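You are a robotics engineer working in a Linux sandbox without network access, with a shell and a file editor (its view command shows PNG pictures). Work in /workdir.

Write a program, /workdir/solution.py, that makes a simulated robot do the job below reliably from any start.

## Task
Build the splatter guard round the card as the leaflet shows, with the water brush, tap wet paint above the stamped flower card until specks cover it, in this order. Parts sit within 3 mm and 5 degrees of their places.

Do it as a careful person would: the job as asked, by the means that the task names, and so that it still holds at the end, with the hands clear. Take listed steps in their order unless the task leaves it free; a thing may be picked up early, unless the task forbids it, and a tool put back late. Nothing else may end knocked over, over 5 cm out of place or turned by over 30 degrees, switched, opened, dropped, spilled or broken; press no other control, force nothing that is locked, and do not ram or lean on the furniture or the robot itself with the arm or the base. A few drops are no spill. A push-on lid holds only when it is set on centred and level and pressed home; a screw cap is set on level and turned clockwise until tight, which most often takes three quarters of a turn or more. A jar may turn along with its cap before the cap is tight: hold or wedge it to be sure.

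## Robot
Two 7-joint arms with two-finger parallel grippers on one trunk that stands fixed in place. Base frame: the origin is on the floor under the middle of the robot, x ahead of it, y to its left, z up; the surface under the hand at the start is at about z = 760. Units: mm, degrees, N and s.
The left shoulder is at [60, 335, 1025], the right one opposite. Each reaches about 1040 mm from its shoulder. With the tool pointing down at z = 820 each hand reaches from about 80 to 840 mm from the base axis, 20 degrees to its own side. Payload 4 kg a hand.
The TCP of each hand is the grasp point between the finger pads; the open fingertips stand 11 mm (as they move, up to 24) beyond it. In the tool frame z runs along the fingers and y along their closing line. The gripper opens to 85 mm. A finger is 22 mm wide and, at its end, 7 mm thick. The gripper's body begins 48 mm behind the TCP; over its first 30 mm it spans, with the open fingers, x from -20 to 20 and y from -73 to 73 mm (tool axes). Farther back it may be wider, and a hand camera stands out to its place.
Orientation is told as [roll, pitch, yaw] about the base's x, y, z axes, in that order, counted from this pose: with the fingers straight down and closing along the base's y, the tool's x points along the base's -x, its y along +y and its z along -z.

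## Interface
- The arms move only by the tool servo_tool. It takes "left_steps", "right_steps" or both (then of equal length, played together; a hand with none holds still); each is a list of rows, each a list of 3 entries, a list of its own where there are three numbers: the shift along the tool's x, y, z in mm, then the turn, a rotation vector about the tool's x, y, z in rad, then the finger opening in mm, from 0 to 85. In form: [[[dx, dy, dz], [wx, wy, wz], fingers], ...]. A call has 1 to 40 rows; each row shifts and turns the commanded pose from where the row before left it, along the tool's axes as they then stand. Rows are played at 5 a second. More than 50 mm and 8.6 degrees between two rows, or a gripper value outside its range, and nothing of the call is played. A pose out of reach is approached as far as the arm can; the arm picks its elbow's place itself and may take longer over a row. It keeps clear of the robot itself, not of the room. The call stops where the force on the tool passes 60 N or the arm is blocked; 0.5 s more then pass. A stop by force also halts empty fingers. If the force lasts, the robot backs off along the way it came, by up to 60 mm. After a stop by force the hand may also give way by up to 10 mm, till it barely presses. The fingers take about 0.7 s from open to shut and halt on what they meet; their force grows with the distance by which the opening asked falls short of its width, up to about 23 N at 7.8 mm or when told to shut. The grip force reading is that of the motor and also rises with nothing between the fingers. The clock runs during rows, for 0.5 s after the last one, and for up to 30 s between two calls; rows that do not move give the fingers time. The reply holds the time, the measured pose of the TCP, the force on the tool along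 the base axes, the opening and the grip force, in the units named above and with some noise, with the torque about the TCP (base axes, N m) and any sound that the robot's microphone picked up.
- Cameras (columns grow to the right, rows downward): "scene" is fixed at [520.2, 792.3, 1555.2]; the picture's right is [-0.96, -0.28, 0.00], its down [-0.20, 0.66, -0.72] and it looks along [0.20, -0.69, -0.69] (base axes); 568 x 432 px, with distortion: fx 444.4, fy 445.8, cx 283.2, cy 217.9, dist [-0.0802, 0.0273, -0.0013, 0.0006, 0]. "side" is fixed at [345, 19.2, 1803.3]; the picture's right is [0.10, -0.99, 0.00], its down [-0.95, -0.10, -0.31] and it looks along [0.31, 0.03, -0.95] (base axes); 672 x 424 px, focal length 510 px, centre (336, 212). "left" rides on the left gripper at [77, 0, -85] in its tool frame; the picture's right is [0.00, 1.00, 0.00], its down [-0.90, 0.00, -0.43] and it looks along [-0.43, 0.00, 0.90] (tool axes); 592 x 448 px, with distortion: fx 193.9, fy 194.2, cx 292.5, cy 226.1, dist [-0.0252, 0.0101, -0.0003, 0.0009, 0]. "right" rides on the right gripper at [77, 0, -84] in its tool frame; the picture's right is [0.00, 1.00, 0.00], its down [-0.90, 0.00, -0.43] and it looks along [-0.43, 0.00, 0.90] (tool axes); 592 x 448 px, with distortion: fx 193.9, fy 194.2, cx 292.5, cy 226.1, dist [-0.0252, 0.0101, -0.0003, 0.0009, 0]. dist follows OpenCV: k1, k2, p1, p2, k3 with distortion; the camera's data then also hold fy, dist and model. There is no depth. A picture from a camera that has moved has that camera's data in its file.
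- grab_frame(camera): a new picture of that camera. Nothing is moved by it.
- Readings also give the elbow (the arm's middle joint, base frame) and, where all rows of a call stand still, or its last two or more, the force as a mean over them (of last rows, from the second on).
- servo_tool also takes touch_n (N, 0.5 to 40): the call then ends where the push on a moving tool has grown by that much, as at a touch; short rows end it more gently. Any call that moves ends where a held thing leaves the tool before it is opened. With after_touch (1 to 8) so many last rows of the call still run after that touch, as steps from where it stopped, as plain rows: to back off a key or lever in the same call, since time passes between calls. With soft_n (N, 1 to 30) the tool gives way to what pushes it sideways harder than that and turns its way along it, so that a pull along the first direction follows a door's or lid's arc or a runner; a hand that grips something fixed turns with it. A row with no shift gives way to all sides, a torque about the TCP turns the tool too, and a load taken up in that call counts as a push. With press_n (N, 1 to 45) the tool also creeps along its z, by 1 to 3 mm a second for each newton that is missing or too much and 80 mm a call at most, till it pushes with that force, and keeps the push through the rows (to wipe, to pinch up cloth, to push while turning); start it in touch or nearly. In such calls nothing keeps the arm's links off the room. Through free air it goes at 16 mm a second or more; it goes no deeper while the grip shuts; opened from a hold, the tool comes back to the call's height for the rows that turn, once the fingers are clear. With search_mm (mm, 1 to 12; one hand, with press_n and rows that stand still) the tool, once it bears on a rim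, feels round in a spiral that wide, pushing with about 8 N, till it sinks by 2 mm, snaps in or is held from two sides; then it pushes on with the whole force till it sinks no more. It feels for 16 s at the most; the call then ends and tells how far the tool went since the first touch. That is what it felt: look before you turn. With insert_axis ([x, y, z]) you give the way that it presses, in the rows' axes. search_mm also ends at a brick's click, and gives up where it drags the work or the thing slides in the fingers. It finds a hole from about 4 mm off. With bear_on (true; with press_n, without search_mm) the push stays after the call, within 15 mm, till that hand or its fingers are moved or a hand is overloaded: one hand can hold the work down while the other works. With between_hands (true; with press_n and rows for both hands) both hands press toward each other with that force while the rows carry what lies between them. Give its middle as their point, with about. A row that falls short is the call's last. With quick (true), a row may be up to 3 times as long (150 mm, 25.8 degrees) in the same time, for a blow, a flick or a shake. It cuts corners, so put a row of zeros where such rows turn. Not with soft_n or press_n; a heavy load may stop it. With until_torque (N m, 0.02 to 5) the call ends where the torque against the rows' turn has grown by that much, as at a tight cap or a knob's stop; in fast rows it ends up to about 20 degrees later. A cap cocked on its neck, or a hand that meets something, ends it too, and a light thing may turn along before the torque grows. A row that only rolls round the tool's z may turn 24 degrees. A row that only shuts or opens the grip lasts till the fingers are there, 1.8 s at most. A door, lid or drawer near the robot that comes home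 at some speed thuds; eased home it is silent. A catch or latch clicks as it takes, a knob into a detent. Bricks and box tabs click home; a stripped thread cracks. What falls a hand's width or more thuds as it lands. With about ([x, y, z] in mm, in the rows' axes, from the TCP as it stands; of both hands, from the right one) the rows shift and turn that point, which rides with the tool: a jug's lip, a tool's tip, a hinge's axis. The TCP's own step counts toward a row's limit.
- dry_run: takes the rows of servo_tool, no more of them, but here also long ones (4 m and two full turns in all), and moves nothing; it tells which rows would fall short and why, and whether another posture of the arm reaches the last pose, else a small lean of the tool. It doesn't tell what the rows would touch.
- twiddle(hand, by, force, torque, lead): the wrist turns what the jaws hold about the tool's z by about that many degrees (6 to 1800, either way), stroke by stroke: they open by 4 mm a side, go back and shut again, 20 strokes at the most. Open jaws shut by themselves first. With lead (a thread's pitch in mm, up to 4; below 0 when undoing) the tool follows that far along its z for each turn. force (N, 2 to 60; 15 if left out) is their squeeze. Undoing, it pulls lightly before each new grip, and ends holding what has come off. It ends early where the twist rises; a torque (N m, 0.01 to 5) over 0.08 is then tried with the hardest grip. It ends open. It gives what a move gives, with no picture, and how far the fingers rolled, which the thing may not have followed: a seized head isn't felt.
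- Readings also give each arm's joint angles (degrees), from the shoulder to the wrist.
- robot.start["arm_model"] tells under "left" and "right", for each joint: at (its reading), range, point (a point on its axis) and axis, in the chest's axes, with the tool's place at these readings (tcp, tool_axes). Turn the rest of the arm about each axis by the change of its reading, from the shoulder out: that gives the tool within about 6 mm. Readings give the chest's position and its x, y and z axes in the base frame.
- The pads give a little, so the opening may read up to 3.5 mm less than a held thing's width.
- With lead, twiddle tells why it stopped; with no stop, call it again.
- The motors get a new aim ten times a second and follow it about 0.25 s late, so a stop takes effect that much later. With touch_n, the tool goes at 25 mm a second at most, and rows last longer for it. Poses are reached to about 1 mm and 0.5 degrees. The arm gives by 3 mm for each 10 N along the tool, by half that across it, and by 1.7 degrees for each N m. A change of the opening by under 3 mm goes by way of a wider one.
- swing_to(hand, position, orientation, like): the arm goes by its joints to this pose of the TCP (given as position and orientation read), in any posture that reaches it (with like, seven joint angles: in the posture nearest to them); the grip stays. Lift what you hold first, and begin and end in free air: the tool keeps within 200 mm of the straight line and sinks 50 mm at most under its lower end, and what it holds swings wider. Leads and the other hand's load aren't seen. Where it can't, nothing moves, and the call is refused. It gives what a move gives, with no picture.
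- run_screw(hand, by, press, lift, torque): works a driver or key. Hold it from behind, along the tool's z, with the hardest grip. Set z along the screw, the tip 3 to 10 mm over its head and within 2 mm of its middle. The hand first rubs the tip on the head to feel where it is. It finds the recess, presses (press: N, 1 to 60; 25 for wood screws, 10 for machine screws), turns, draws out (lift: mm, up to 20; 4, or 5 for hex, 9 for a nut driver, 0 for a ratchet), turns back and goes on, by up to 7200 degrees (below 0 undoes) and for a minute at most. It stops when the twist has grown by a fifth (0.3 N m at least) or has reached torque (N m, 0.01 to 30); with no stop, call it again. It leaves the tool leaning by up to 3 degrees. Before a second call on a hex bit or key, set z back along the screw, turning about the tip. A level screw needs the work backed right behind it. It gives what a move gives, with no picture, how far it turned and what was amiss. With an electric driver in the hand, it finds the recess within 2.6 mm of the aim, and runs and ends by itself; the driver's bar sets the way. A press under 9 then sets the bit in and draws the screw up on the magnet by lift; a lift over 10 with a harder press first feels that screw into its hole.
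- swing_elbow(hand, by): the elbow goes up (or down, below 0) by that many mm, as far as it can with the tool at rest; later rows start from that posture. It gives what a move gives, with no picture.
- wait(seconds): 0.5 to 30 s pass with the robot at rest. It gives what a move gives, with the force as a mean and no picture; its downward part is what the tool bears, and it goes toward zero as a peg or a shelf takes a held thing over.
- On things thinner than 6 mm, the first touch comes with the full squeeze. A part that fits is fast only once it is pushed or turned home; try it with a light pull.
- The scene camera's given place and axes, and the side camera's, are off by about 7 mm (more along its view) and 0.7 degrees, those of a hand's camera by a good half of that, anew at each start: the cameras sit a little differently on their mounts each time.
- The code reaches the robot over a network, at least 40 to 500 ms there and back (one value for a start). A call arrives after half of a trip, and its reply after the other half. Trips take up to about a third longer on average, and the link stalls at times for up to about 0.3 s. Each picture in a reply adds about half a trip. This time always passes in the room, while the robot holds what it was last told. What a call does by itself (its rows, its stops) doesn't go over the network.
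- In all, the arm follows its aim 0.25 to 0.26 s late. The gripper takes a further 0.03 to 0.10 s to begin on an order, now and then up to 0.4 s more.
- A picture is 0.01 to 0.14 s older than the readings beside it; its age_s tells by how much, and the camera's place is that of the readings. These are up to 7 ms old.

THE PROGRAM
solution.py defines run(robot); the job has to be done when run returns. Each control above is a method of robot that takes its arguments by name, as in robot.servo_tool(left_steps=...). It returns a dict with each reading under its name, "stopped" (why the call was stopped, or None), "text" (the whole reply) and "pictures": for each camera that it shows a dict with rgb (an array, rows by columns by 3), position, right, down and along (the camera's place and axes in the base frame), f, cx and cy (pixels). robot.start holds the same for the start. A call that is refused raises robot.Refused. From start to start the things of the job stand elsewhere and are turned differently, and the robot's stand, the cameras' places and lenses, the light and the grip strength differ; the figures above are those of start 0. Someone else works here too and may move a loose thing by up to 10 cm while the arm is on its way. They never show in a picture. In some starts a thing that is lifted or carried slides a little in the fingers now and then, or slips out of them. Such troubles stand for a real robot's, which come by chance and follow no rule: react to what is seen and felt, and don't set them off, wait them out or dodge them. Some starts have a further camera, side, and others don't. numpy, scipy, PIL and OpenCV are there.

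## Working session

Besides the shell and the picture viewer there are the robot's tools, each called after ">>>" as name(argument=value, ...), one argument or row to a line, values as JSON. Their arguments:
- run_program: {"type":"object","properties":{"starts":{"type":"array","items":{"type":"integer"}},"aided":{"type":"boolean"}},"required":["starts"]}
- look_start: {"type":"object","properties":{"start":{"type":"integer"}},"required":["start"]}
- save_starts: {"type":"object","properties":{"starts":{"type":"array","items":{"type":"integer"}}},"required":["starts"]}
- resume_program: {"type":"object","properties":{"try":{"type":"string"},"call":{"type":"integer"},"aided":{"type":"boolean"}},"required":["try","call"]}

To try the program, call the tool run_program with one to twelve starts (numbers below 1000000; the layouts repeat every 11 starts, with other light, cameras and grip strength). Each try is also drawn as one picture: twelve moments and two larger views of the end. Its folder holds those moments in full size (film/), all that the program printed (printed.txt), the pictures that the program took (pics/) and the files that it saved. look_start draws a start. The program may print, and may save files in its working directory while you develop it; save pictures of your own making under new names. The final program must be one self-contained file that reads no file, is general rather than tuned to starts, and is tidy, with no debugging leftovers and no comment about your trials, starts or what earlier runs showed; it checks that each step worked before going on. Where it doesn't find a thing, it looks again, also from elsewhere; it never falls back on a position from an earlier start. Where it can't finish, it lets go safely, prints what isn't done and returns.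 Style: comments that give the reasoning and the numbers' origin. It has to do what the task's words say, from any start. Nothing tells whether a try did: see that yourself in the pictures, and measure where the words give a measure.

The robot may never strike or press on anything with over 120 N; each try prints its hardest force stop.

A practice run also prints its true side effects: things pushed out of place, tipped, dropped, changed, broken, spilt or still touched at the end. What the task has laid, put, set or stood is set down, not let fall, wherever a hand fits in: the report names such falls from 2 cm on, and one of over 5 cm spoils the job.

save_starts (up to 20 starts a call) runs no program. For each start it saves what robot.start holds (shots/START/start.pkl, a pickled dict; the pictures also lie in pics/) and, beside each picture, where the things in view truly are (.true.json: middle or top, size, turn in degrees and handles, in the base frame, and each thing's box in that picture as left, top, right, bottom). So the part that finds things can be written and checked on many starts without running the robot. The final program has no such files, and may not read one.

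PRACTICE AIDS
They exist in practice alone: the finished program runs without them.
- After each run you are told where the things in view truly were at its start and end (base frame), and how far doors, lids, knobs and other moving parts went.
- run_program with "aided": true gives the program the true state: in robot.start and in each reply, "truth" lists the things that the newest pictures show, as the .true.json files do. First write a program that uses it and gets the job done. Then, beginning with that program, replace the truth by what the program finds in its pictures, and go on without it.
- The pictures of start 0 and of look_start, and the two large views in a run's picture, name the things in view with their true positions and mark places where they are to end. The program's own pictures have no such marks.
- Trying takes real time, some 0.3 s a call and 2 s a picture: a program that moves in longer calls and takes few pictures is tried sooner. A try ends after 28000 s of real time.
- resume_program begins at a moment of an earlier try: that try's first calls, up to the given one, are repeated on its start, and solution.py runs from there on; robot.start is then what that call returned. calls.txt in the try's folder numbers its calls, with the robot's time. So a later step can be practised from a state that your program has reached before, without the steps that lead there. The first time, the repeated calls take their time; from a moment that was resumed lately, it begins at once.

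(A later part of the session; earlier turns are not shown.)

```bash
cd /workdir; sort -k3 -n /tmp/mem.txt | tail -2; for s in 132 133 134 136 138 140 142 107 111; do echo "== $s"; grep -E "MISHAP|specks|===== (load|put)" runs/072_start$s/log.txt | cut -c1-140 | grep -v "=====" ; done; python3 dev/cards.py 072_start132 072_start134 072_start136 072_start138 072_start140 072_start142 072_start107 072_start111; cat dev/cards.py
```

```text
850
860
== 132
  specks 67 new 67 mid [49.  6.] sd [30. 19.] cells [[0, 0, 0, 5, 5, 2], [0, 1, 3, 6, 13, 5], [0, 1, 0, 10, 11, 5]] shares [[6, 9, 2, 9, 9, 
  specks 102 new 42 mid [-34.  -2.] sd [43. 17.] cells [[0, 6, 1, 9, 7, 2], [1, 8, 3, 12, 12, 5], [3, 6, 1, 11, 10, 5]] shares [[6, 9, 2, 9,
MISHAP the hands were held up: out of reach
  specks 138 new 42 mid [-46. -10.] sd [40. 19.] cells [[5, 9, 2, 14, 6, 1], [6, 15, 5, 13, 14, 6], [4, 10, 1, 9, 12, 6]] shares [[6, 9, 2, 
  specks 172 new 38 mid [38. -1.] sd [36. 17.] cells [[5, 9, 2, 17, 11, 2], [6, 15, 4, 18, 25, 9], [4, 11, 2, 12, 15, 5]] shares [[6, 9, 2, 
== 133
MISHAP the brace left the left hand
MISHAP the left hand has no clear way
MISHAP the left hand has no clear way
MISHAP the left hand has no clear way
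MISHAP the brace left the right hand
MISHAP the fingers missed the brush
MISHAP the brush left the left hand
== 134
  specks 49 new 49 mid [29.  0.] sd [44. 18.] cells [[0, 1, 0, 7, 4, 0], [0, 4, 1, 4, 7, 7], [0, 4, 1, 3, 3, 3]] shares [[8, 9, 2, 9, 8, 0],
  specks 86 new 40 mid [28. -7.] sd [44. 21.] cells [[1, 1, 1, 12, 12, 0], [2, 5, 2, 11, 8, 9], [0, 5, 3, 4, 6, 4]] shares [[8, 9, 3, 9, 8, 
  specks 122 new 41 mid [-37.   2.] sd [45. 18.] cells [[4, 4, 3, 12, 14, 0], [5, 11, 4, 13, 12, 8], [2, 8, 2, 9, 7, 4]] shares [[8, 9, 3, 9
  specks 153 new 37 mid [-4. -7.] sd [57. 19.] cells [[6, 11, 4, 14, 15, 0], [8, 14, 5, 15, 13, 9], [4, 8, 1, 9, 10, 7]] shares [[8, 9, 3, 9
  specks 180 new 30 mid [25.  0.] sd [46. 19.] cells [[6, 12, 5, 17, 18, 1], [7, 14, 7, 17, 15, 15], [3, 10, 2, 9, 13, 9]] shares [[8, 9, 3,
== 136
MISHAP the brush left the left hand
  specks 33 new 33 mid [34. -6.] sd [32. 22.] cells [[0, 1, 0, 3, 4, 1], [0, 0, 0, 8, 4, 3], [0, 0, 1, 3, 4, 1]] shares [[8, 9, 2, 9, 9, 0],
  specks 78 new 47 mid [-30.  -2.] sd [43. 22.] cells [[2, 3, 4, 9, 5, 1], [3, 5, 1, 14, 3, 3], [2, 6, 2, 6, 7, 2]] shares [[8, 9, 2, 9, 9, 
  specks 112 new 40 mid [39.  7.] sd [48. 21.] cells [[2, 7, 4, 8, 7, 1], [5, 6, 3, 15, 11, 5], [3, 6, 2, 9, 13, 5]] shares [[9, 9, 2, 9, 9,
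  specks 141 new 32 mid [36.  6.] sd [42. 23.] cells [[3, 7, 7, 8, 10, 1], [5, 10, 2, 18, 14, 6], [3, 6, 3, 11, 20, 7]] shares [[8, 9, 2, 9,
MISHAP the hands were held up: out of reach
  specks 173 new 38 mid [-33.   3.] sd [46. 20.] cells [[3, 11, 6, 9, 11, 1], [5, 15, 8, 19, 17, 7], [7, 9, 5, 12, 21, 7]] shares [[8, 9, 2,
== 138
  specks 48 new 48 mid [20.  2.] sd [28. 20.] cells [[0, 0, 3, 7, 3, 0], [0, 0, 5, 9, 5, 0], [0, 1, 1, 5, 7, 2]] shares [[8, 9, 3, 9, 9, 0],
  specks 88 new 43 mid [-59.  -3.] sd [58. 19.] cells [[6, 7, 2, 7, 4, 0], [4, 10, 4, 10, 9, 3], [1, 3, 1, 7, 8, 2]] shares [[8, 9, 3, 9, 9,
  specks 113 new 26 mid [ 1. 10.] sd [50. 13.] cells [[6, 8, 2, 7, 4, 0], [4, 17, 4, 14, 10, 3], [1, 5, 2, 11, 8, 7]] shares [[8, 9, 3, 9, 9
  specks 127 new 22 mid [59. -2.] sd [50. 15.] cells [[6, 8, 3, 8, 7, 0], [5, 17, 5, 11, 14, 7], [1, 8, 0, 10, 10, 7]] shares [[8, 9, 3, 9, 
  specks 151 new 35 mid [-2. 10.] sd [41. 16.] cells [[6, 7, 3, 8, 8, 0], [6, 20, 5, 17, 16, 6], [2, 11, 4, 13, 12, 7]] shares [[8, 9, 3, 9,
  specks 192 new 44 mid [-36.  10.] sd [58. 24.] cells [[8, 11, 5, 10, 11, 0], [9, 23, 5, 19, 18, 9], [9, 14, 5, 15, 15, 6]] shares [[8, 9, 
== 140
  specks 39 new 39 mid [37. -6.] sd [27. 21.] cells [[0, 0, 0, 8, 4, 0], [0, 0, 2, 4, 5, 5], [0, 1, 0, 3, 6, 1]] shares [[8, 9, 3, 9, 9, 0],
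  specks 63 new 26 mid [20. -9.] sd [42. 24.] cells [[0, 5, 3, 10, 7, 0], [0, 1, 3, 6, 6, 4], [0, 2, 0, 5, 8, 3]] shares [[8, 9, 3, 9, 9, 0]
  specks 98 new 41 mid [-8.  6.] sd [40. 20.] cells [[0, 6, 5, 14, 8, 0], [4, 7, 5, 6, 8, 4], [2, 5, 5, 8, 8, 3]] shares [[8, 9, 3, 9, 9, 0]
  specks 133 new 39 mid [-70.  -6.] sd [50. 18.] cells [[9, 9, 5, 17, 8, 0], [11, 12, 5, 7, 9, 5], [6, 5, 5, 8, 9, 3]] shares [[8, 9, 3, 9, 
  specks 153 new 41 mid [34. -0.] sd [45. 16.] cells [[9, 9, 6, 16, 10, 0], [11, 14, 5, 11, 14, 9], [5, 8, 3, 8, 10, 5]] shares [[9, 9, 3, 9
== 142
  specks 43 new 43 mid [18. -1.] sd [24. 20.] cells [[0, 0, 2, 11, 3, 0], [0, 1, 3, 12, 0, 2], [0, 0, 1, 6, 1, 1]] shares [[8, 9, 3, 9, 9, 0
  specks 79 new 37 mid [-61.  12.] sd [60. 18.] cells [[1, 3, 4, 11, 3, 0], [5, 4, 3, 13, 2, 3], [8, 4, 1, 6, 4, 4]] shares [[8, 9, 3, 9, 9,
  specks 89 new 13 mid [53. 18.] sd [42. 22.] cells [[1, 3, 2, 12, 4, 0], [6, 4, 3, 14, 4, 3], [8, 4, 0, 6, 8, 7]] shares [[8, 9, 3, 9, 9, 0
  specks 113 new 26 mid [22. -5.] sd [41. 22.] cells [[1, 4, 2, 18, 8, 0], [6, 5, 5, 14, 6, 6], [8, 6, 1, 8, 8, 7]] shares [[8, 9, 3, 9, 9, 
  specks 145 new 37 mid [39.  2.] sd [56. 22.] cells [[3, 10, 4, 18, 8, 0], [6, 5, 4, 17, 11, 9], [9, 6, 1, 8, 14, 12]] shares [[8, 9, 3, 9,
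MISHAP the hands were held up: out of reach
  specks 168 new 25 mid [-4.  4.] sd [42. 24.] cells [[3, 11, 6, 20, 10, 0], [6, 6, 5, 18, 14, 8], [13, 9, 3, 10, 14, 12]] shares [[8, 9, 3,
== 107
MISHAP the long panel left the left hand
MISHAP no hand can get at the long panel
  specks 42 new 42 mid [21.  1.] sd [41. 16.] cells [[0, 0, 3, 8, 1, 1], [0, 0, 3, 7, 3, 3], [3, 2, 1, 6, 1, 0]] shares [[9, 9, 3, 9, 9, 9],
  specks 59 new 32 mid [-3. 10.] sd [67. 15.] cells [[1, 1, 3, 8, 1, 2], [5, 0, 4, 9, 3, 3], [6, 5, 0, 6, 0, 2]] shares [[8, 9, 3, 9, 9, 9],
  specks 71 new 28 mid [-2. -6.] sd [46. 17.] cells [[2, 8, 4, 7, 4, 1], [5, 0, 5, 14, 5, 1], [2, 6, 1, 5, 1, 0]] shares [[8, 9, 3, 9, 9, 9]
  specks 90 new 24 mid [-42.  -6.] sd [54. 18.] cells [[3, 9, 4, 9, 5, 0], [7, 4, 6, 14, 10, 1], [5, 5, 1, 5, 1, 1]] shares [[8, 8, 3, 9, 9,
MISHAP the hands were held up: out of reach
  specks 89 new 15 mid [-10.  12.] sd [61. 16.] cells [[3, 11, 2, 8, 5, 1], [7, 5, 5, 17, 9, 0], [5, 2, 3, 4, 1, 1]] shares [[8, 9, 3, 9, 9,
  specks 94 new 12 mid [-14.  -2.] sd [56. 14.] cells [[3, 8, 2, 8, 5, 1], [8, 7, 5, 18, 10, 2], [6, 5, 1, 3, 1, 1]] shares [[8, 9, 3, 9, 9,
  specks 119 new 29 mid [ 8. -7.] sd [46. 16.] cells [[3, 9, 5, 14, 6, 0], [8, 8, 8, 23, 11, 5], [5, 6, 0, 4, 1, 3]] shares [[8, 8, 3, 9, 9,
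== 111
MISHAP the right arm does not reach
MISHAP the right arm does not reach
MISHAP the right arm does not reach
  specks 35 new 35 mid [52. 13.] sd [22. 15.] cells [[0, 0, 0, 0, 2, 0], [0, 0, 0, 2, 7, 6], [0, 0, 0, 5, 11, 2]] shares [[8, 9, 3, 9, 9, 0]
  specks 91 new 56 mid [ 3. -6.] sd [47. 19.] cells [[0, 6, 2, 5, 9, 0], [2, 6, 2, 11, 7, 8], [6, 2, 0, 10, 10, 5]] shares [[8, 9, 3, 9, 9, 
  specks 118 new 36 mid [-0. -2.] sd [51. 23.] cells [[1, 5, 5, 9, 9, 0], [6, 9, 3, 12, 9, 8], [6, 4, 3, 11, 14, 4]] shares [[8, 9, 3, 9, 9,
MISHAP the brush left the left hand
  specks 134 new 24 mid [16. -9.] sd [48. 20.] cells [[2, 8, 5, 12, 11, 0], [7, 8, 2, 14, 11, 9], [6, 4, 4, 12, 15, 4]] shares [[8, 9, 3, 9,
  specks 139 new 7 mid [37. 12.] sd [41. 13.] cells [[2, 8, 5, 13, 11, 0], [7, 9, 4, 15, 11, 10], [5, 5, 4, 11, 14, 5]] shares [[8, 9, 3, 9,
  specks 176 new 46 mid [10.  9.] sd [58. 18.] cells [[3, 9, 5, 12, 15, 0], [10, 15, 5, 14, 17, 11], [8, 10, 3, 13, 18, 8]] shares [[8, 9, 3
import cv2,glob,numpy as np,sys
rows=[[cv2.resize(cv2.imread(f)[25:600,80:345],None,fx=.62,fy=.62,interpolation=cv2.INTER_AREA) for f in sorted(glob.glob(f'/workdir/runs/{s}/card*.png'))] for s in sys.argv[1:]]
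n=max(map(len,rows))
cv2.imwrite('/workdir/view/a.png',np.vstack([np.hstack(r+[r[0]*0]*(n-len(r))) for r in rows]))
```

View /workdir/view/a.png

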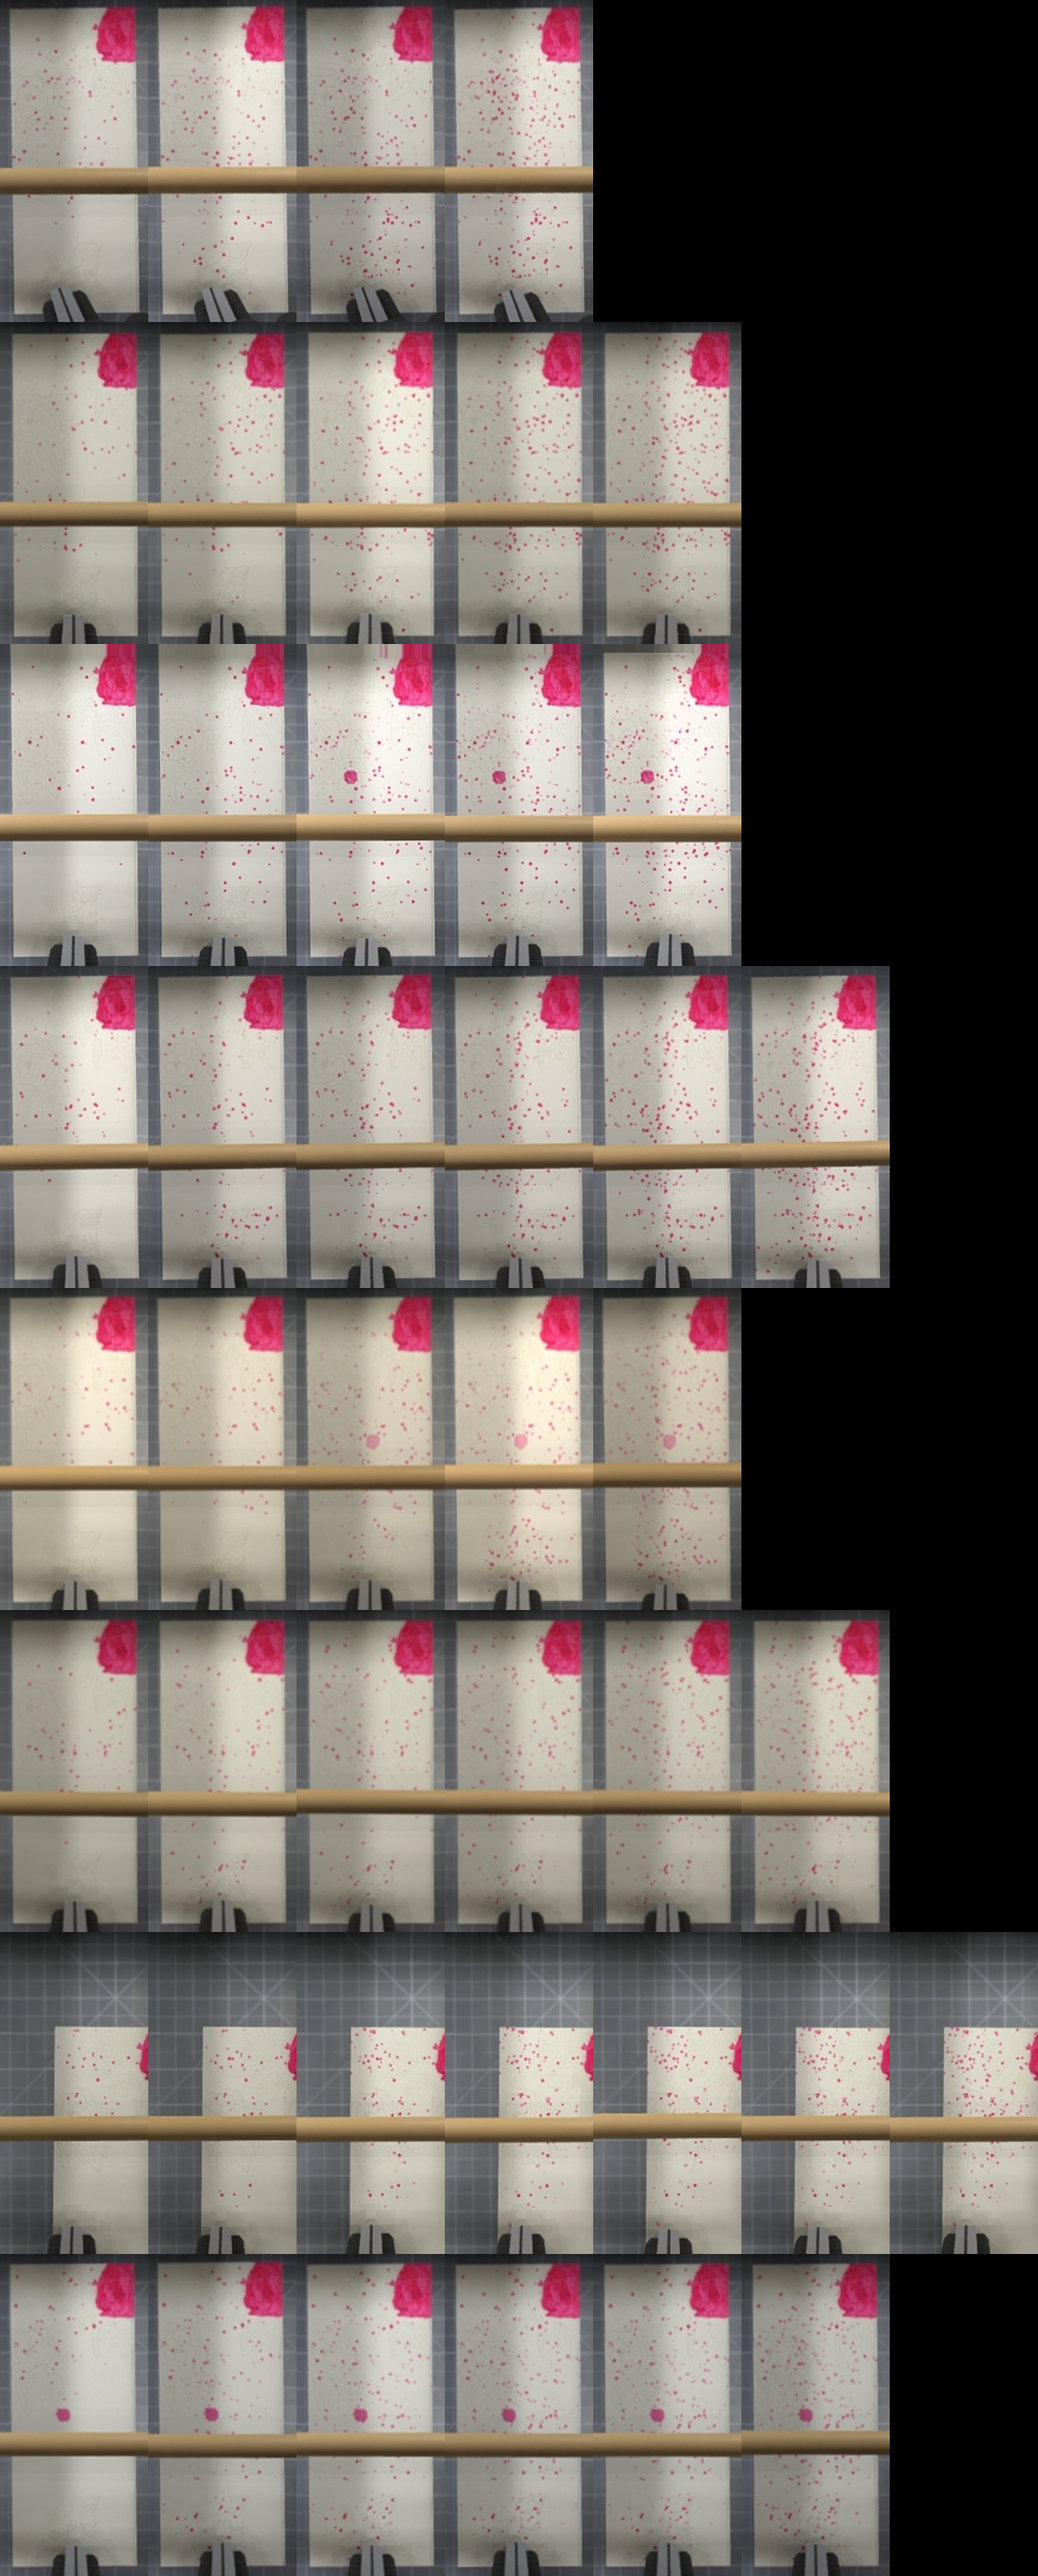

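```bash
cd /workdir && for s in 132 136 142 107; do echo "== $s"; grep -B7 -A3 "MISHAP the hands were held" runs/072_start$s/log.txt | cut -c1-330; done
```

```text
== 132
#418 t858.9  R3 [680.7, 447.0, 898.7] F[0.4, -1.0, 0.1] w85.1   
  tap pose (0, 0) 160
#419 t861.4  L8 [668.3, 384.1, 947.6] F[-0.8, -0.3, -0.7] w13.5 q[-60, 66, -46, 87, -51, 51, 115] e1196 R8 [724.8, 311.0, 929.1] F[-0.6, 0.1, -0.6] w85.1 q[22, 87, -78, 62, -22, -45, -9] e1055   
#420 pic right 
  nozzle -1.0 1.56
  before (array([-0.74, -0.38, -0.41]), array([100.1 ,   0.4 ,   0.43])) 5.3
#421 t865.8  L15 [672.9, 376.9, 945.9] F[0.4, 0.8, 0.4] w13.5 q[-59, 67, -46, 88, -52, 50, 115] e1195 R15 [723.8, 310.2, 929.9] F[-0.8, 0.7, 0.8] w85.1 q[22, 86, -78, 62, -22, -45, -9] e1058 {'quick': 1.0}  
MISHAP the hands were held up: out of reach
#422 t868.1  R7 [683.3, 279.4, 943.6] F[0.0, 1.3, 0.3] w85.1   
#423 t872.8  R19 [449.1, -480.7, 1003.0] F[0.4, -0.4, -0.1] w85.1 q[-72, 60, -110, 102, -118, -93, 82] e1241   
#424 t882.9 swing_to R0 [448.7, -480.5, 1003.4] F[0.1, 0.7, 0.4] w85.1 {'position': [449.1, -480.7, 1003.0], 'orientation': [-8.8, 4.8, 119.7], 'like': [-25.0, 11.0, 0.0, 103.0, 0.0, 56.0, 0.0]}  
== 136
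#542 t973.6  R3 [627.8, 397.4, 902.7] F[-0.9, -0.1, -0.4] w85.1   
  tap pose (-30, 0) 160
#543 t975.8  L8 [587.5, 333.9, 944.3] F[-0.2, 0.5, 0.6] w13.1 q[-43, 51, -11, 109, -82, 72, 142] e1292 R8 [643.4, 264.1, 929.9] F[-0.2, -0.2, -0.6] w85.1 q[18, 78, -67, 86, -20, -57, -26] e1122   
#544 pic right 
  nozzle 0.5 1.7
  before (array([-0.42,  0.17,  0.12]), array([100.62,   0.9 ,  -0.38])) 5.3
#545 t979.5  L15 [592.1, 329.4, 947.5] F[-0.1, 0.2, 0.2] w13.1 q[-43, 50, -12, 109, -82, 71, 141] e1296 R15 [643.8, 262.4, 929.0] F[0.2, 0.9, -0.1] w85.1 q[18, 78, -68, 86, -20, -57, -27] e1119 {'quick': 1.0}  
MISHAP the hands were held up: out of reach
#546 t981.5  R7 [604.3, 226.5, 944.9] F[-1.3, -0.3, 0.0] w85.1   
#547 t985.9  R18 [453.3, -478.9, 1001.7] F[-0.9, 0.6, 1.0] w85.1 q[-74, 52, -103, 102, -124, -84, 87] e1288   
#548 t994.1 swing_to R0 [453.4, -478.7, 1001.9] F[-0.7, 0.4, -0.6] w85.1 {'position': [453.3, -478.9, 1001.7], 'orientation': [-8.8, 5.2, 119.8], 'like': [-25.0, 11.0, 0.0, 103.0, 0.0, 56.0, 0.0]}  
== 142
#490 t881.4  R3 [579.7, 395.2, 901.2] F[0.7, -0.2, 0.3] w84.8   
  tap pose (80, -8) 150
#491 t884.0  L9 [650.6, 324.9, 935.8] F[-0.9, 0.3, -0.1] w13.1 q[-31, 54, 0, 99, -89, 78, 137] e1272 R9 [704.3, 253.3, 919.3] F[-0.2, 1.1, -0.5] w84.8 q[17, 77, -61, 77, -19, -46, -31] e1123   
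#492 pic right 
  nozzle 0.0 1.37
  before (array([-0.97, -0.05, -0.51]), array([100.49,  -0.98,   0.55])) 5.3
#493 t887.7  L15 [649.6, 331.1, 934.3] F[-0.7, -0.3, -0.2] w13.1 q[-31, 54, 0, 99, -89, 79, 136] e1273 R15 [705.8, 252.5, 918.9] F[-0.1, -0.2, 0.3] w84.8 q[17, 77, -60, 77, -19, -46, -31] e1126 {'quick': 1.0}  
MISHAP the hands were held up: out of reach
#494 t889.7  R7 [664.5, 221.5, 935.5] F[0.2, 0.0, 0.1] w84.8   
#495 t895.2  R18 [449.7, -475.6, 1005.2] F[-0.4, -0.7, 0.6] w84.8 q[-77, 43, -94, 102, -132, -76, 95] e1336   
#496 t903.7 swing_to R0 [449.5, -476.1, 1004.9] F[0.7, 0.3, 0.3] w84.8 {'position': [449.7, -475.6, 1005.2], 'orientation': [-8.5, 5.0, 119.5], 'like': [-25.0, 11.0, 0.0, 103.0, 0.0, 56.0, 0.0]}  
== 107
#526 t1023.6  L4 [532.0, 508.1, 913.4] F[0.5, 0.1, 0.3] w13.2   
  pinch left 10.62 5.4 13.2
#527 t1024.8  R2 [580.4, 445.5, 901.1] F[0.2, -0.9, 0.0] w27.5   
#528 t1026.8  R3 [580.4, 445.5, 901.1] F[-0.2, -0.6, 0.5] w84.9   
#529 t1029.5  L10 [658.3, 382.1, 926.5] F[-0.3, -0.8, -1.0] w13.2 q[-46, 59, -18, 90, -74, 69, 129] e1244 R10 [716.3, 309.8, 909.4] F[-0.2, 0.8, 0.0] w84.9 q[23, 84, -69, 64, -22, -44, -18] e1075   
  before (array([-1.01,  0.15, -1.21]), array([100.46,  -0.06,   0.15])) 5.7
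#530 t1033.1  L15 [654.0, 384.3, 927.8] F[0.4, 0.8, 0.2] w13.2 q[-46, 59, -18, 91, -73, 69, 129] e1244 R15 [716.6, 310.4, 909.0] F[-0.5, 0.4, 0.6] w84.9 q[23, 84, -69, 64, -21, -44, -18] e1075 {'quick': 1.0}  
MISHAP the hands were held up: out of reach
#531 t1035.3  R7 [674.0, 279.2, 924.8] F[0.0, 0.6, 0.2] w84.9   
#532 t1039.8  R19 [450.2, -479.9, 1002.4] F[-0.6, 0.7, 0.6] w84.9 q[-75, 52, -103, 102, -124, -84, 88] e1287   
#533 t1049.3 swing_to R0 [450.1, -479.4, 1002.8] F[1.4, -0.1, 0.1] w84.9 {'position': [450.2, -479.9, 1002.4], 'orientation': [-8.8, 4.7, 119.4], 'like': [-25.0, 11.0, 0.0, 103.0, 0.0, 56.0, 0.0]}  
```

```bash
cd /workdir && echo == 111; grep -m1 -B22 -A22 "MISHAP the right arm" runs/072_start111/log.txt | cut -c1-270
```

```text
== 111
  refit card [-0.39 -0.31 -0.03 -0.    0.    0.04] 1.0 rival []
card [643.  278.1 764. ] rpy[0.  0.  0.6] [108.87  46.25   0.69]
plan brush 2.56 [('[60.2  0.  21.7] rpy[180. -20. 180.]', 29), ('[-23.9   0.    0. ] rpy[90. 30. 90.]', 29)]
#227 t515.7  L8 [449.6, 481.3, 1000.5] F[1.1, -1.1, 0.4] w85.3 q[-24, 11, 1, 103, -5, 56, 28] e1437   
#228 t520.9  R16 [530.9, 121.0, 843.0] F[-0.1, -0.5, -0.5] w29.5 q[30, 59, -47, 70, -116, -68, 93] e1246   
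#229 pic right 
  refit brush [-0.72 -0.11  0.01  0.    0.02  0.5 ] 0.86 rival []
#230 t523.0  R2 [536.7, 117.7, 830.1] F[0.2, 0.2, -0.1] w29.5   
#231 t526.1  R10 [551.2, 117.0, 792.5] F[-0.4, -1.0, 0.4] w29.5 {'touch_n': 8.0}  
#232 t527.4  R1 [551.1, 117.2, 792.6] F[0.0, 0.0, 0.4] w19.3   
#233 t529.3  R4 [551.0, 117.2, 792.5] F[-0.2, 0.6, -0.1] w12.7   
  pinch right 11.4 11.8 12.7
#234 t531.6  R6 [551.5, 116.5, 834.0] F[0.0, -0.6, 0.1] w12.7   
#235 t536.2  R19 [506.9, 44.3, 893.1] F[-0.2, -0.3, -1.1] w12.7 q[-16, 100, -116, 102, -88, -70, 176] e955  {'right hand out of reach, approached as far as the arm can': 'row 15 (row 15: joint 7 at its end (1 is at the shoulder); short by 6.0 mm and 6.0 degrees)'} 
#236 t537.5 swing_elbow R0 [507.0, 44.2, 893.2] F[-0.1, 0.1, -0.7] w12.7 {'by': 150.0} {'right hand out of reach, approached as far as the arm can': 'row 1'} 
#237 t538.6  R4 [506.8, 44.3, 893.1] F[-0.2, 1.1, -0.4] w12.7  {'right hand out of reach, approached as far as the arm can': 'row 1 (row 1: joint 7 at its end (1 is at the shoulder); short by 15.0 mm and 7.0 degrees)'} 
#238 t541.6  R13 [459.6, -362.2, 972.0] F[0.5, 0.4, -0.5] w12.7 q[-46, 85, -135, 107, -107, -117, 175] e1065  {'right hand out of reach, approached as far as the arm can': 'row 10 (row 10: joint 6, 7 at its end (1 is at the shoulder); short by 31.0 mm and 3.0 degrees)'}
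REFUSED swing_to it found no way there; nothing moved
#239 t543.3  R7 [463.9, -367.3, 973.1] F[-0.1, -0.3, 0.1] w12.7  {'right hand out of reach, approached as far as the arm can': 'row 1 (row 1: joint 6, 7 at its end (1 is at the shoulder); short by 19.0 mm and 4.0 degrees)'} 
#240 t544.5 swing_elbow R0 [463.8, -367.3, 973.2] F[-0.1, 0.8, -1.6] w12.7 {'by': 400.0} {'right hand out of reach, approached as far as the arm can': 'row 1'} 
#241 t545.7  R4 [461.7, -374.3, 975.3] F[0.1, 0.5, -0.6] w12.7  {'right hand out of reach, approached as far as the arm can': 'row 1 (row 1: joint 6, 7 at its end (1 is at the shoulder); short by 31.0 mm and 2.0 degrees)'} 
#242 t548.1  R12 [481.5, -152.2, 914.1] F[0.5, -0.1, -0.3] w12.7 q[-18, 108, -149, 110, -89, -118, 175] e894  {'right hand out of reach, approached as far as the arm can': 'row 6 (row 6: joint 6, 7 at its end (1 is at the shoulder); short by 25.0 mm and 3.0 degrees)'} 
MISHAP the right arm does not reach
#243 t550.2  R9 [460.3, -327.7, 957.1] F[-0.5, 0.7, 0.1] w12.7 q[-42, 90, -138, 109, -105, -118, 175] e1028  {'right hand out of reach, approached as far as the arm can': 'row 5 (row 5: joint 6, 7 at its end (1 is at the shoulder); short by 32.0 mm and 3.0 degrees)'} 
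REFUSED swing_to it found no way there; nothing moved
#244 t551.9  R7 [464.7, -335.0, 959.5] F[0.0, 0.3, -0.8] w12.7  {'right hand out of reach, approached as far as the arm can': 'row 1 (row 1: joint 6, 7 at its end (1 is at the shoulder); short by 22.0 mm and 5.0 degrees)'} 
#245 t553.1 swing_elbow R0 [464.7, -334.8, 959.7] F[1.0, 0.5, -0.1] w12.7 {'by': 400.0} {'right hand out of reach, approached as far as the arm can': 'row 1'} 
#246 t554.3  R5 [463.2, -342.8, 962.4] F[0.1, 0.2, -0.5] w12.7  {'right hand out of reach, approached as far as the arm can': 'row 1 (row 1: joint 6, 7 at its end (1 is at the shoulder); short by 29.0 mm and 3.0 degrees)'} 
plan brush 1.54 [('[59.9  0.  22.2] rpy[180.  -19.9 180. ]', 29), ('[-23.9   0.    0. ] rpy[ 90. -10.  90.]', 29)]
#247 t555.6  R9 [462.7, -338.4, 959.8] F[-0.2, -0.2, -1.2] w12.7 q[-43, 89, -138, 109, -104, -118, 175] e1034  {'right hand out of reach, approached as far as the arm can': 'row 1 (row 1: joint 6, 7 at its end (1 is at the shoulder); short by 19.0 mm and 6.0 degrees)'} 
#248 t556.9 swing_elbow R0 [462.7, -338.5, 959.8] F[-0.9, -0.2, -0.8] w12.7 {'by': 150.0} {'right hand out of reach, approached as far as the arm can': 'row 1'} 
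#249 t558.0  R8 [463.4, -333.4, 957.6] F[1.0, -0.3, -0.7] w12.7 q[-42, 90, -138, 110, -104, -118, 175] e1026  {'right hand out of reach, approached as far as the arm can': 'row 1 (row 1: joint 6, 7 at its end (1 is at the shoulder); short by 22.0 mm and 7.0 degrees)'} 
#250 t559.2  R5 [461.5, -342.0, 959.5] F[-0.6, -0.5, 0.1] w12.7  {'right hand out of reach, approached as far as the arm can': 'row 1 (row 1: joint 6, 7 at its end (1 is at the shoulder); short by 30.0 mm and 3.0 degrees)'} 
REFUSED swing_to it found no way there; nothing moved
#251 t560.8  R7 [465.1, -348.7, 961.6] F[-1.4, 0.1, -0.2] w12.7  {'right hand out of reach, approached as far as the arm can': 'row 1 (row 1: joint 6, 7 at its end (1 is at the shoulder); short by 20.0 mm and 5.0 degrees)'} 
#252 t562.0 swing_elbow R0 [465.1, -348.5, 961.5] F[0.1, -0.2, -1.5] w12.7 {'by': 400.0} {'right hand out of reach, approached as far as the arm can': 'row 1'} 
#253 t563.2  R5 [462.3, -358.4, 964.6] F[-0.2, -0.1, -0.8] w12.7  {'right hand out of reach, approached as far as the arm can': 'row 1 (row 1: joint 6, 7 at its end (1 is at the shoulder); short by 24.0 mm and 2.0 degrees)'} 
#254 t564.4  R9 [462.7, -349.3, 960.2] F[0.8, -0.3, -0.7] w12.7 q[-44, 89, -138, 111, -104, -118, 175] e1035  {'right hand out of reach, approached as far as the arm can': 'row 1 (row 1: joint 6, 7 at its end (1 is at the shoulder); short by 16.0 mm and 5.0 degrees)'} 
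MISHAP the right arm does not reach
#255 t565.5  R5 [460.7, -358.1, 962.9] F[0.4, -0.1, -0.3] w12.7  {'right hand out of reach, approached as far as the arm can': 'row 1 (row 1: joint 6, 7 at its end (1 is at the shoulder); short by 24.0 mm and 2.0 degrees)'} 
REFUSED swing_to it found no way there; nothing moved
#256 t567.2  R7 [464.7, -364.2, 964.8] F[0.8, -0.1, -0.2] w12.7  {'right hand out of reach, approached as far as the arm can': 'row 1 (row 1: joint 6, 7 at its end (1 is at the shoulder); short by 19.0 mm and 4.0 degrees)'} 
#257 t568.4 swing_elbow R0 [464.7, -364.1, 964.7] F[-0.7, -0.6, -0.3] w12.7 {'by': 400.0} {'right hand out of reach, approached as far as the arm can': 'row 1'} 
#258 t569.6  R4 [461.4, -373.2, 967.2] F[0.5, 0.5, -1.0] w12.7  {'right hand out of reach, approached as far as the arm can': 'row 1 (row 1: joint 6, 7 at its end (1 is at the shoulder); short by 33.0 mm and 3.0 degrees)'} 
plan brush 1.54 [('[59.9  0.  22.2] rpy[180.  -19.9 180. ]', 29), ('[-23.9   0.    0. ] rpy[ 90. -10.  90.]', 29)]
```

```bash
cd /workdir && for s in 136 111; do echo == $s; grep -m1 -B20 -A14 "MISHAP the brush left" runs/072_start$s/log.txt | cut -c1-230; done
```

```text
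== 136
#238 t444.8  R4 [599.1, 64.9, 792.0] F[0.1, -0.1, -1.1] w12.5   
  pinch right 11.4 5.8 12.5
#239 t446.5  R6 [600.9, 64.3, 835.1] F[-0.1, 0.2, -1.0] w12.5   
#240 t451.0  R19 [501.6, -20.0, 864.6] F[0.0, -0.7, 0.0] w12.5 q[3, 46, -6, 107, -75, 52, 144] e1322   
#241 t455.0  L12 [501.9, 108.1, 926.6] F[0.2, 0.4, -0.3] w29.4 q[-10, 39, -9, 106, -61, 61, 37] e1354   
#242 pic left 
#243 pic right 
  refit brush [ 0.9  -0.05 -0.51 -0.   -1.05  0.03] 0.71 rival []
#244 t456.7  L2 [501.4, 95.3, 914.8] F[0.5, -0.7, -0.9] w29.4   
#245 t459.3  L10 [502.6, 62.7, 893.0] F[-0.1, 0.1, 0.1] w29.4 {'touch_n': 8.0}  
#246 t460.3  L1 [502.6, 62.6, 893.0] F[-1.0, -0.1, 1.1] w19.4   
#247 t461.9  L4 [502.6, 62.7, 892.9] F[0.4, 0.5, -0.2] w13.3   
  pinch left 11.4 3.0 13.3
#248 t463.4  L4 [502.6, 62.7, 893.0] F[0.2, 0.0, -0.2] w13.3   
  pinch left 10.9 4.7 13.3
#249 t464.6  R2 [501.7, -20.1, 864.5] F[0.4, -0.6, 0.3] w28.1   
#250 t466.2  R5 [500.8, -75.0, 904.2] F[-0.8, -0.4, -0.3] w28.1   
  tap pose (-40, 125) 130
#251 t468.7  L12 [560.2, 367.6, 911.8] F[-0.5, 0.4, 0.4] w11.4 q[-55, 54, -24, 102, -61, 63, 112] e1275  {'stopped': 'stopped in row 9 (left hand): the held thing left the tool; the commanded p'} 
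#252 t469.7  L1 [560.5, 364.3, 912.0] F[0.1, -0.6, -0.6] w17.2   
MISHAP the brush left the left hand
SAVED lost call 252
#253 t472.5  R11 [448.2, -479.8, 1002.9] F[-0.3, -0.2, 1.0] w28.1 q[-3, 11, 26, 104, -12, 57, 93] e1440   
#254 t478.1  L22 [551.7, 337.8, 907.9] F[-0.4, 0.6, 0.0] w85.1 q[-11, 34, -16, 89, 10, 60, 146] e1376   
#255 pic left 
#256 t481.8  L15 [581.0, 327.0, 907.0] F[0.0, 0.3, 0.5] w85.1 q[5, 36, 7, 83, -5, 61, 67] e1366   
#257 pic left 
#258 t485.5  L15 [590.3, 357.7, 906.6] F[0.3, -0.4, -0.8] w85.1 q[14, 39, 30, 82, -20, 65, -7] e1350   
#259 pic left 
#260 t489.2  L15 [561.0, 366.9, 908.2] F[-0.5, 0.3, 0.5] w85.1 q[26, 41, 53, 88, -34, 68, -83] e1338   
#261 pic left 
search brush 0.25 [634.4 439.7 766.6] rpy[ -0.2  -3.4 117.1]
tumbled brush 0.37 [621.  490.2 781.2] rpy[  0.5  -0.2 -61.4]
  found 0.37 [621.  490.2 781.2] rpy[  0.5  -0.2 -61.4] ('TRUE', [([459.0, 106.0, 767.0], 21.0, 90), ([485.0, 41.0, 767.0], 21.0, 90), ([496.0, 12.0, 767.0], None, None), ([1002.0, -142.0, 767.0], None, None)])
#262 t496.0  L7 [420.2, 364.9, 907.5] F[0.4, 0.8, -0.3] w85.1   cpu4.7
== 111
  held (array([-0.59,  1.17, -0.67]), array([100.82,   0.8 ,  -0.05]))
#476 t1036.1  L3 [529.8, 506.3, 915.8] F[0.9, 0.4, 0.6] w29.4   
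#477 t1037.5  L1 [529.8, 506.3, 915.8] F[-0.2, -0.1, 0.3] w19.0   
#478 t1039.8  L4 [530.1, 506.2, 915.8] F[-1.0, 1.8, 0.0] w13.1   
  pinch left 11.58 6.7 13.1
#479 t1042.4  L4 [530.7, 505.5, 915.6] F[0.3, -0.8, -0.8] w13.1   
  pinch left 11.8 4.0 13.1
#480 t1044.4  L4 [529.9, 506.2, 916.0] F[-0.3, 1.4, -0.2] w13.1   
  pinch left 11.5 3.7 13.1
#481 t1046.4  L4 [530.1, 505.7, 915.9] F[0.4, -1.3, 0.5] w13.1   
  pinch left 11.14 5.0 13.1
#482 t1048.7  R2 [579.3, 444.9, 900.8] F[0.6, 0.7, -0.5] w29.0   
#483 t1050.8  R3 [579.3, 444.9, 900.7] F[0.4, -0.5, -0.3] w85.0   
  tap pose (-50, -16) 130
#484 t1053.4  L8 [518.1, 367.7, 917.2] F[0.1, 1.1, 0.5] w13.1 q[-51, 53, -8, 115, -75, 76, 150] e1278 R8 [574.9, 295.9, 899.9] F[-0.7, -0.2, -1.0] w85.0 q[32, 69, -46, 89, -25, -60, -49] e1180   
#485 pic right 
  nozzle -1.0 1.45
  before (array([-1.14, -0.05, -0.2 ]), array([100.09,   0.36,   1.45])) 5.7
#486 t1057.8  L15 [517.3, 366.9, 913.6] F[-0.3, 0.3, 0.1] w11.2 q[-51, 53, -7, 115, -75, 76, 150] e1277 R15 [576.0, 295.6, 905.1] F[0.4, 1.1, -0.1] w85.0 q[32, 68, -46, 89, -24, -60, -49] e1184 {'quick': 1.0} {'stopped': 'stopped 
#487 t1059.3  L1 [517.3, 366.9, 913.7] F[0.9, 0.0, -0.1] w17.3   
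MISHAP the brush left the left hand
SAVED lost call 487
#488 t1064.6  R19 [450.0, -478.5, 999.2] F[0.0, 1.0, -0.2] w85.0 q[-5, 11, 23, 104, -11, 56, -28] e1434   
#489 t1070.6  L21 [512.2, 337.2, 907.5] F[0.1, -0.1, 0.3] w85.0 q[2, 28, 4, 98, -2, 55, 156] e1402   
#490 pic left 
#491 t1075.3  L15 [542.1, 327.4, 907.7] F[-0.3, -0.6, -0.5] w85.0 q[18, 32, 27, 92, -17, 60, 78] e1373   
#492 pic left 
#493 t1079.9  L15 [551.7, 356.7, 907.4] F[0.7, 0.2, -0.5] w85.0 q[26, 39, 49, 90, -31, 66, 3] e1350   
#494 pic left 
#495 t1084.5  L15 [521.6, 367.9, 907.0] F[-0.9, 0.6, 0.4] w85.0 q[36, 46, 72, 97, -46, 73, -71] e1314   
#496 pic left 
search brush 0.87 [512.9 284.5 769.7] rpy[ -2.   -0.4 -49.9]
  found 0.87 [512.9 284.5 769.7] rpy[ -2.   -0.4 -49.9] ('TRUE', [([513.0, 284.0, 770.0], 40.0, 90), ([558.0, 231.0, 770.0], 40.0, 90), ([578.0, 207.0, 770.0], None, None), ([951.0, -60.0, 767.0], 2.0, 90), ([948.0, 9.0, 767.0], 2
plan brush 4.42 [('[-33.2   0.   21.7] rpy[180. -20.   0.]', 29), ('[ 52.  -16.8   9.7] rpy[120.   0. 180.]', 29), ('[-23.9   0.    0. ] rpy[180. -90.   0.]', 29)]
#497 t1098.8  L24 [480.7, 325.1, 843.3] F[0.1, -0.1, -0.8] w29.0 q[0, 28, 18, 120, -50, 37, 107] e1392   cpu6.9
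```

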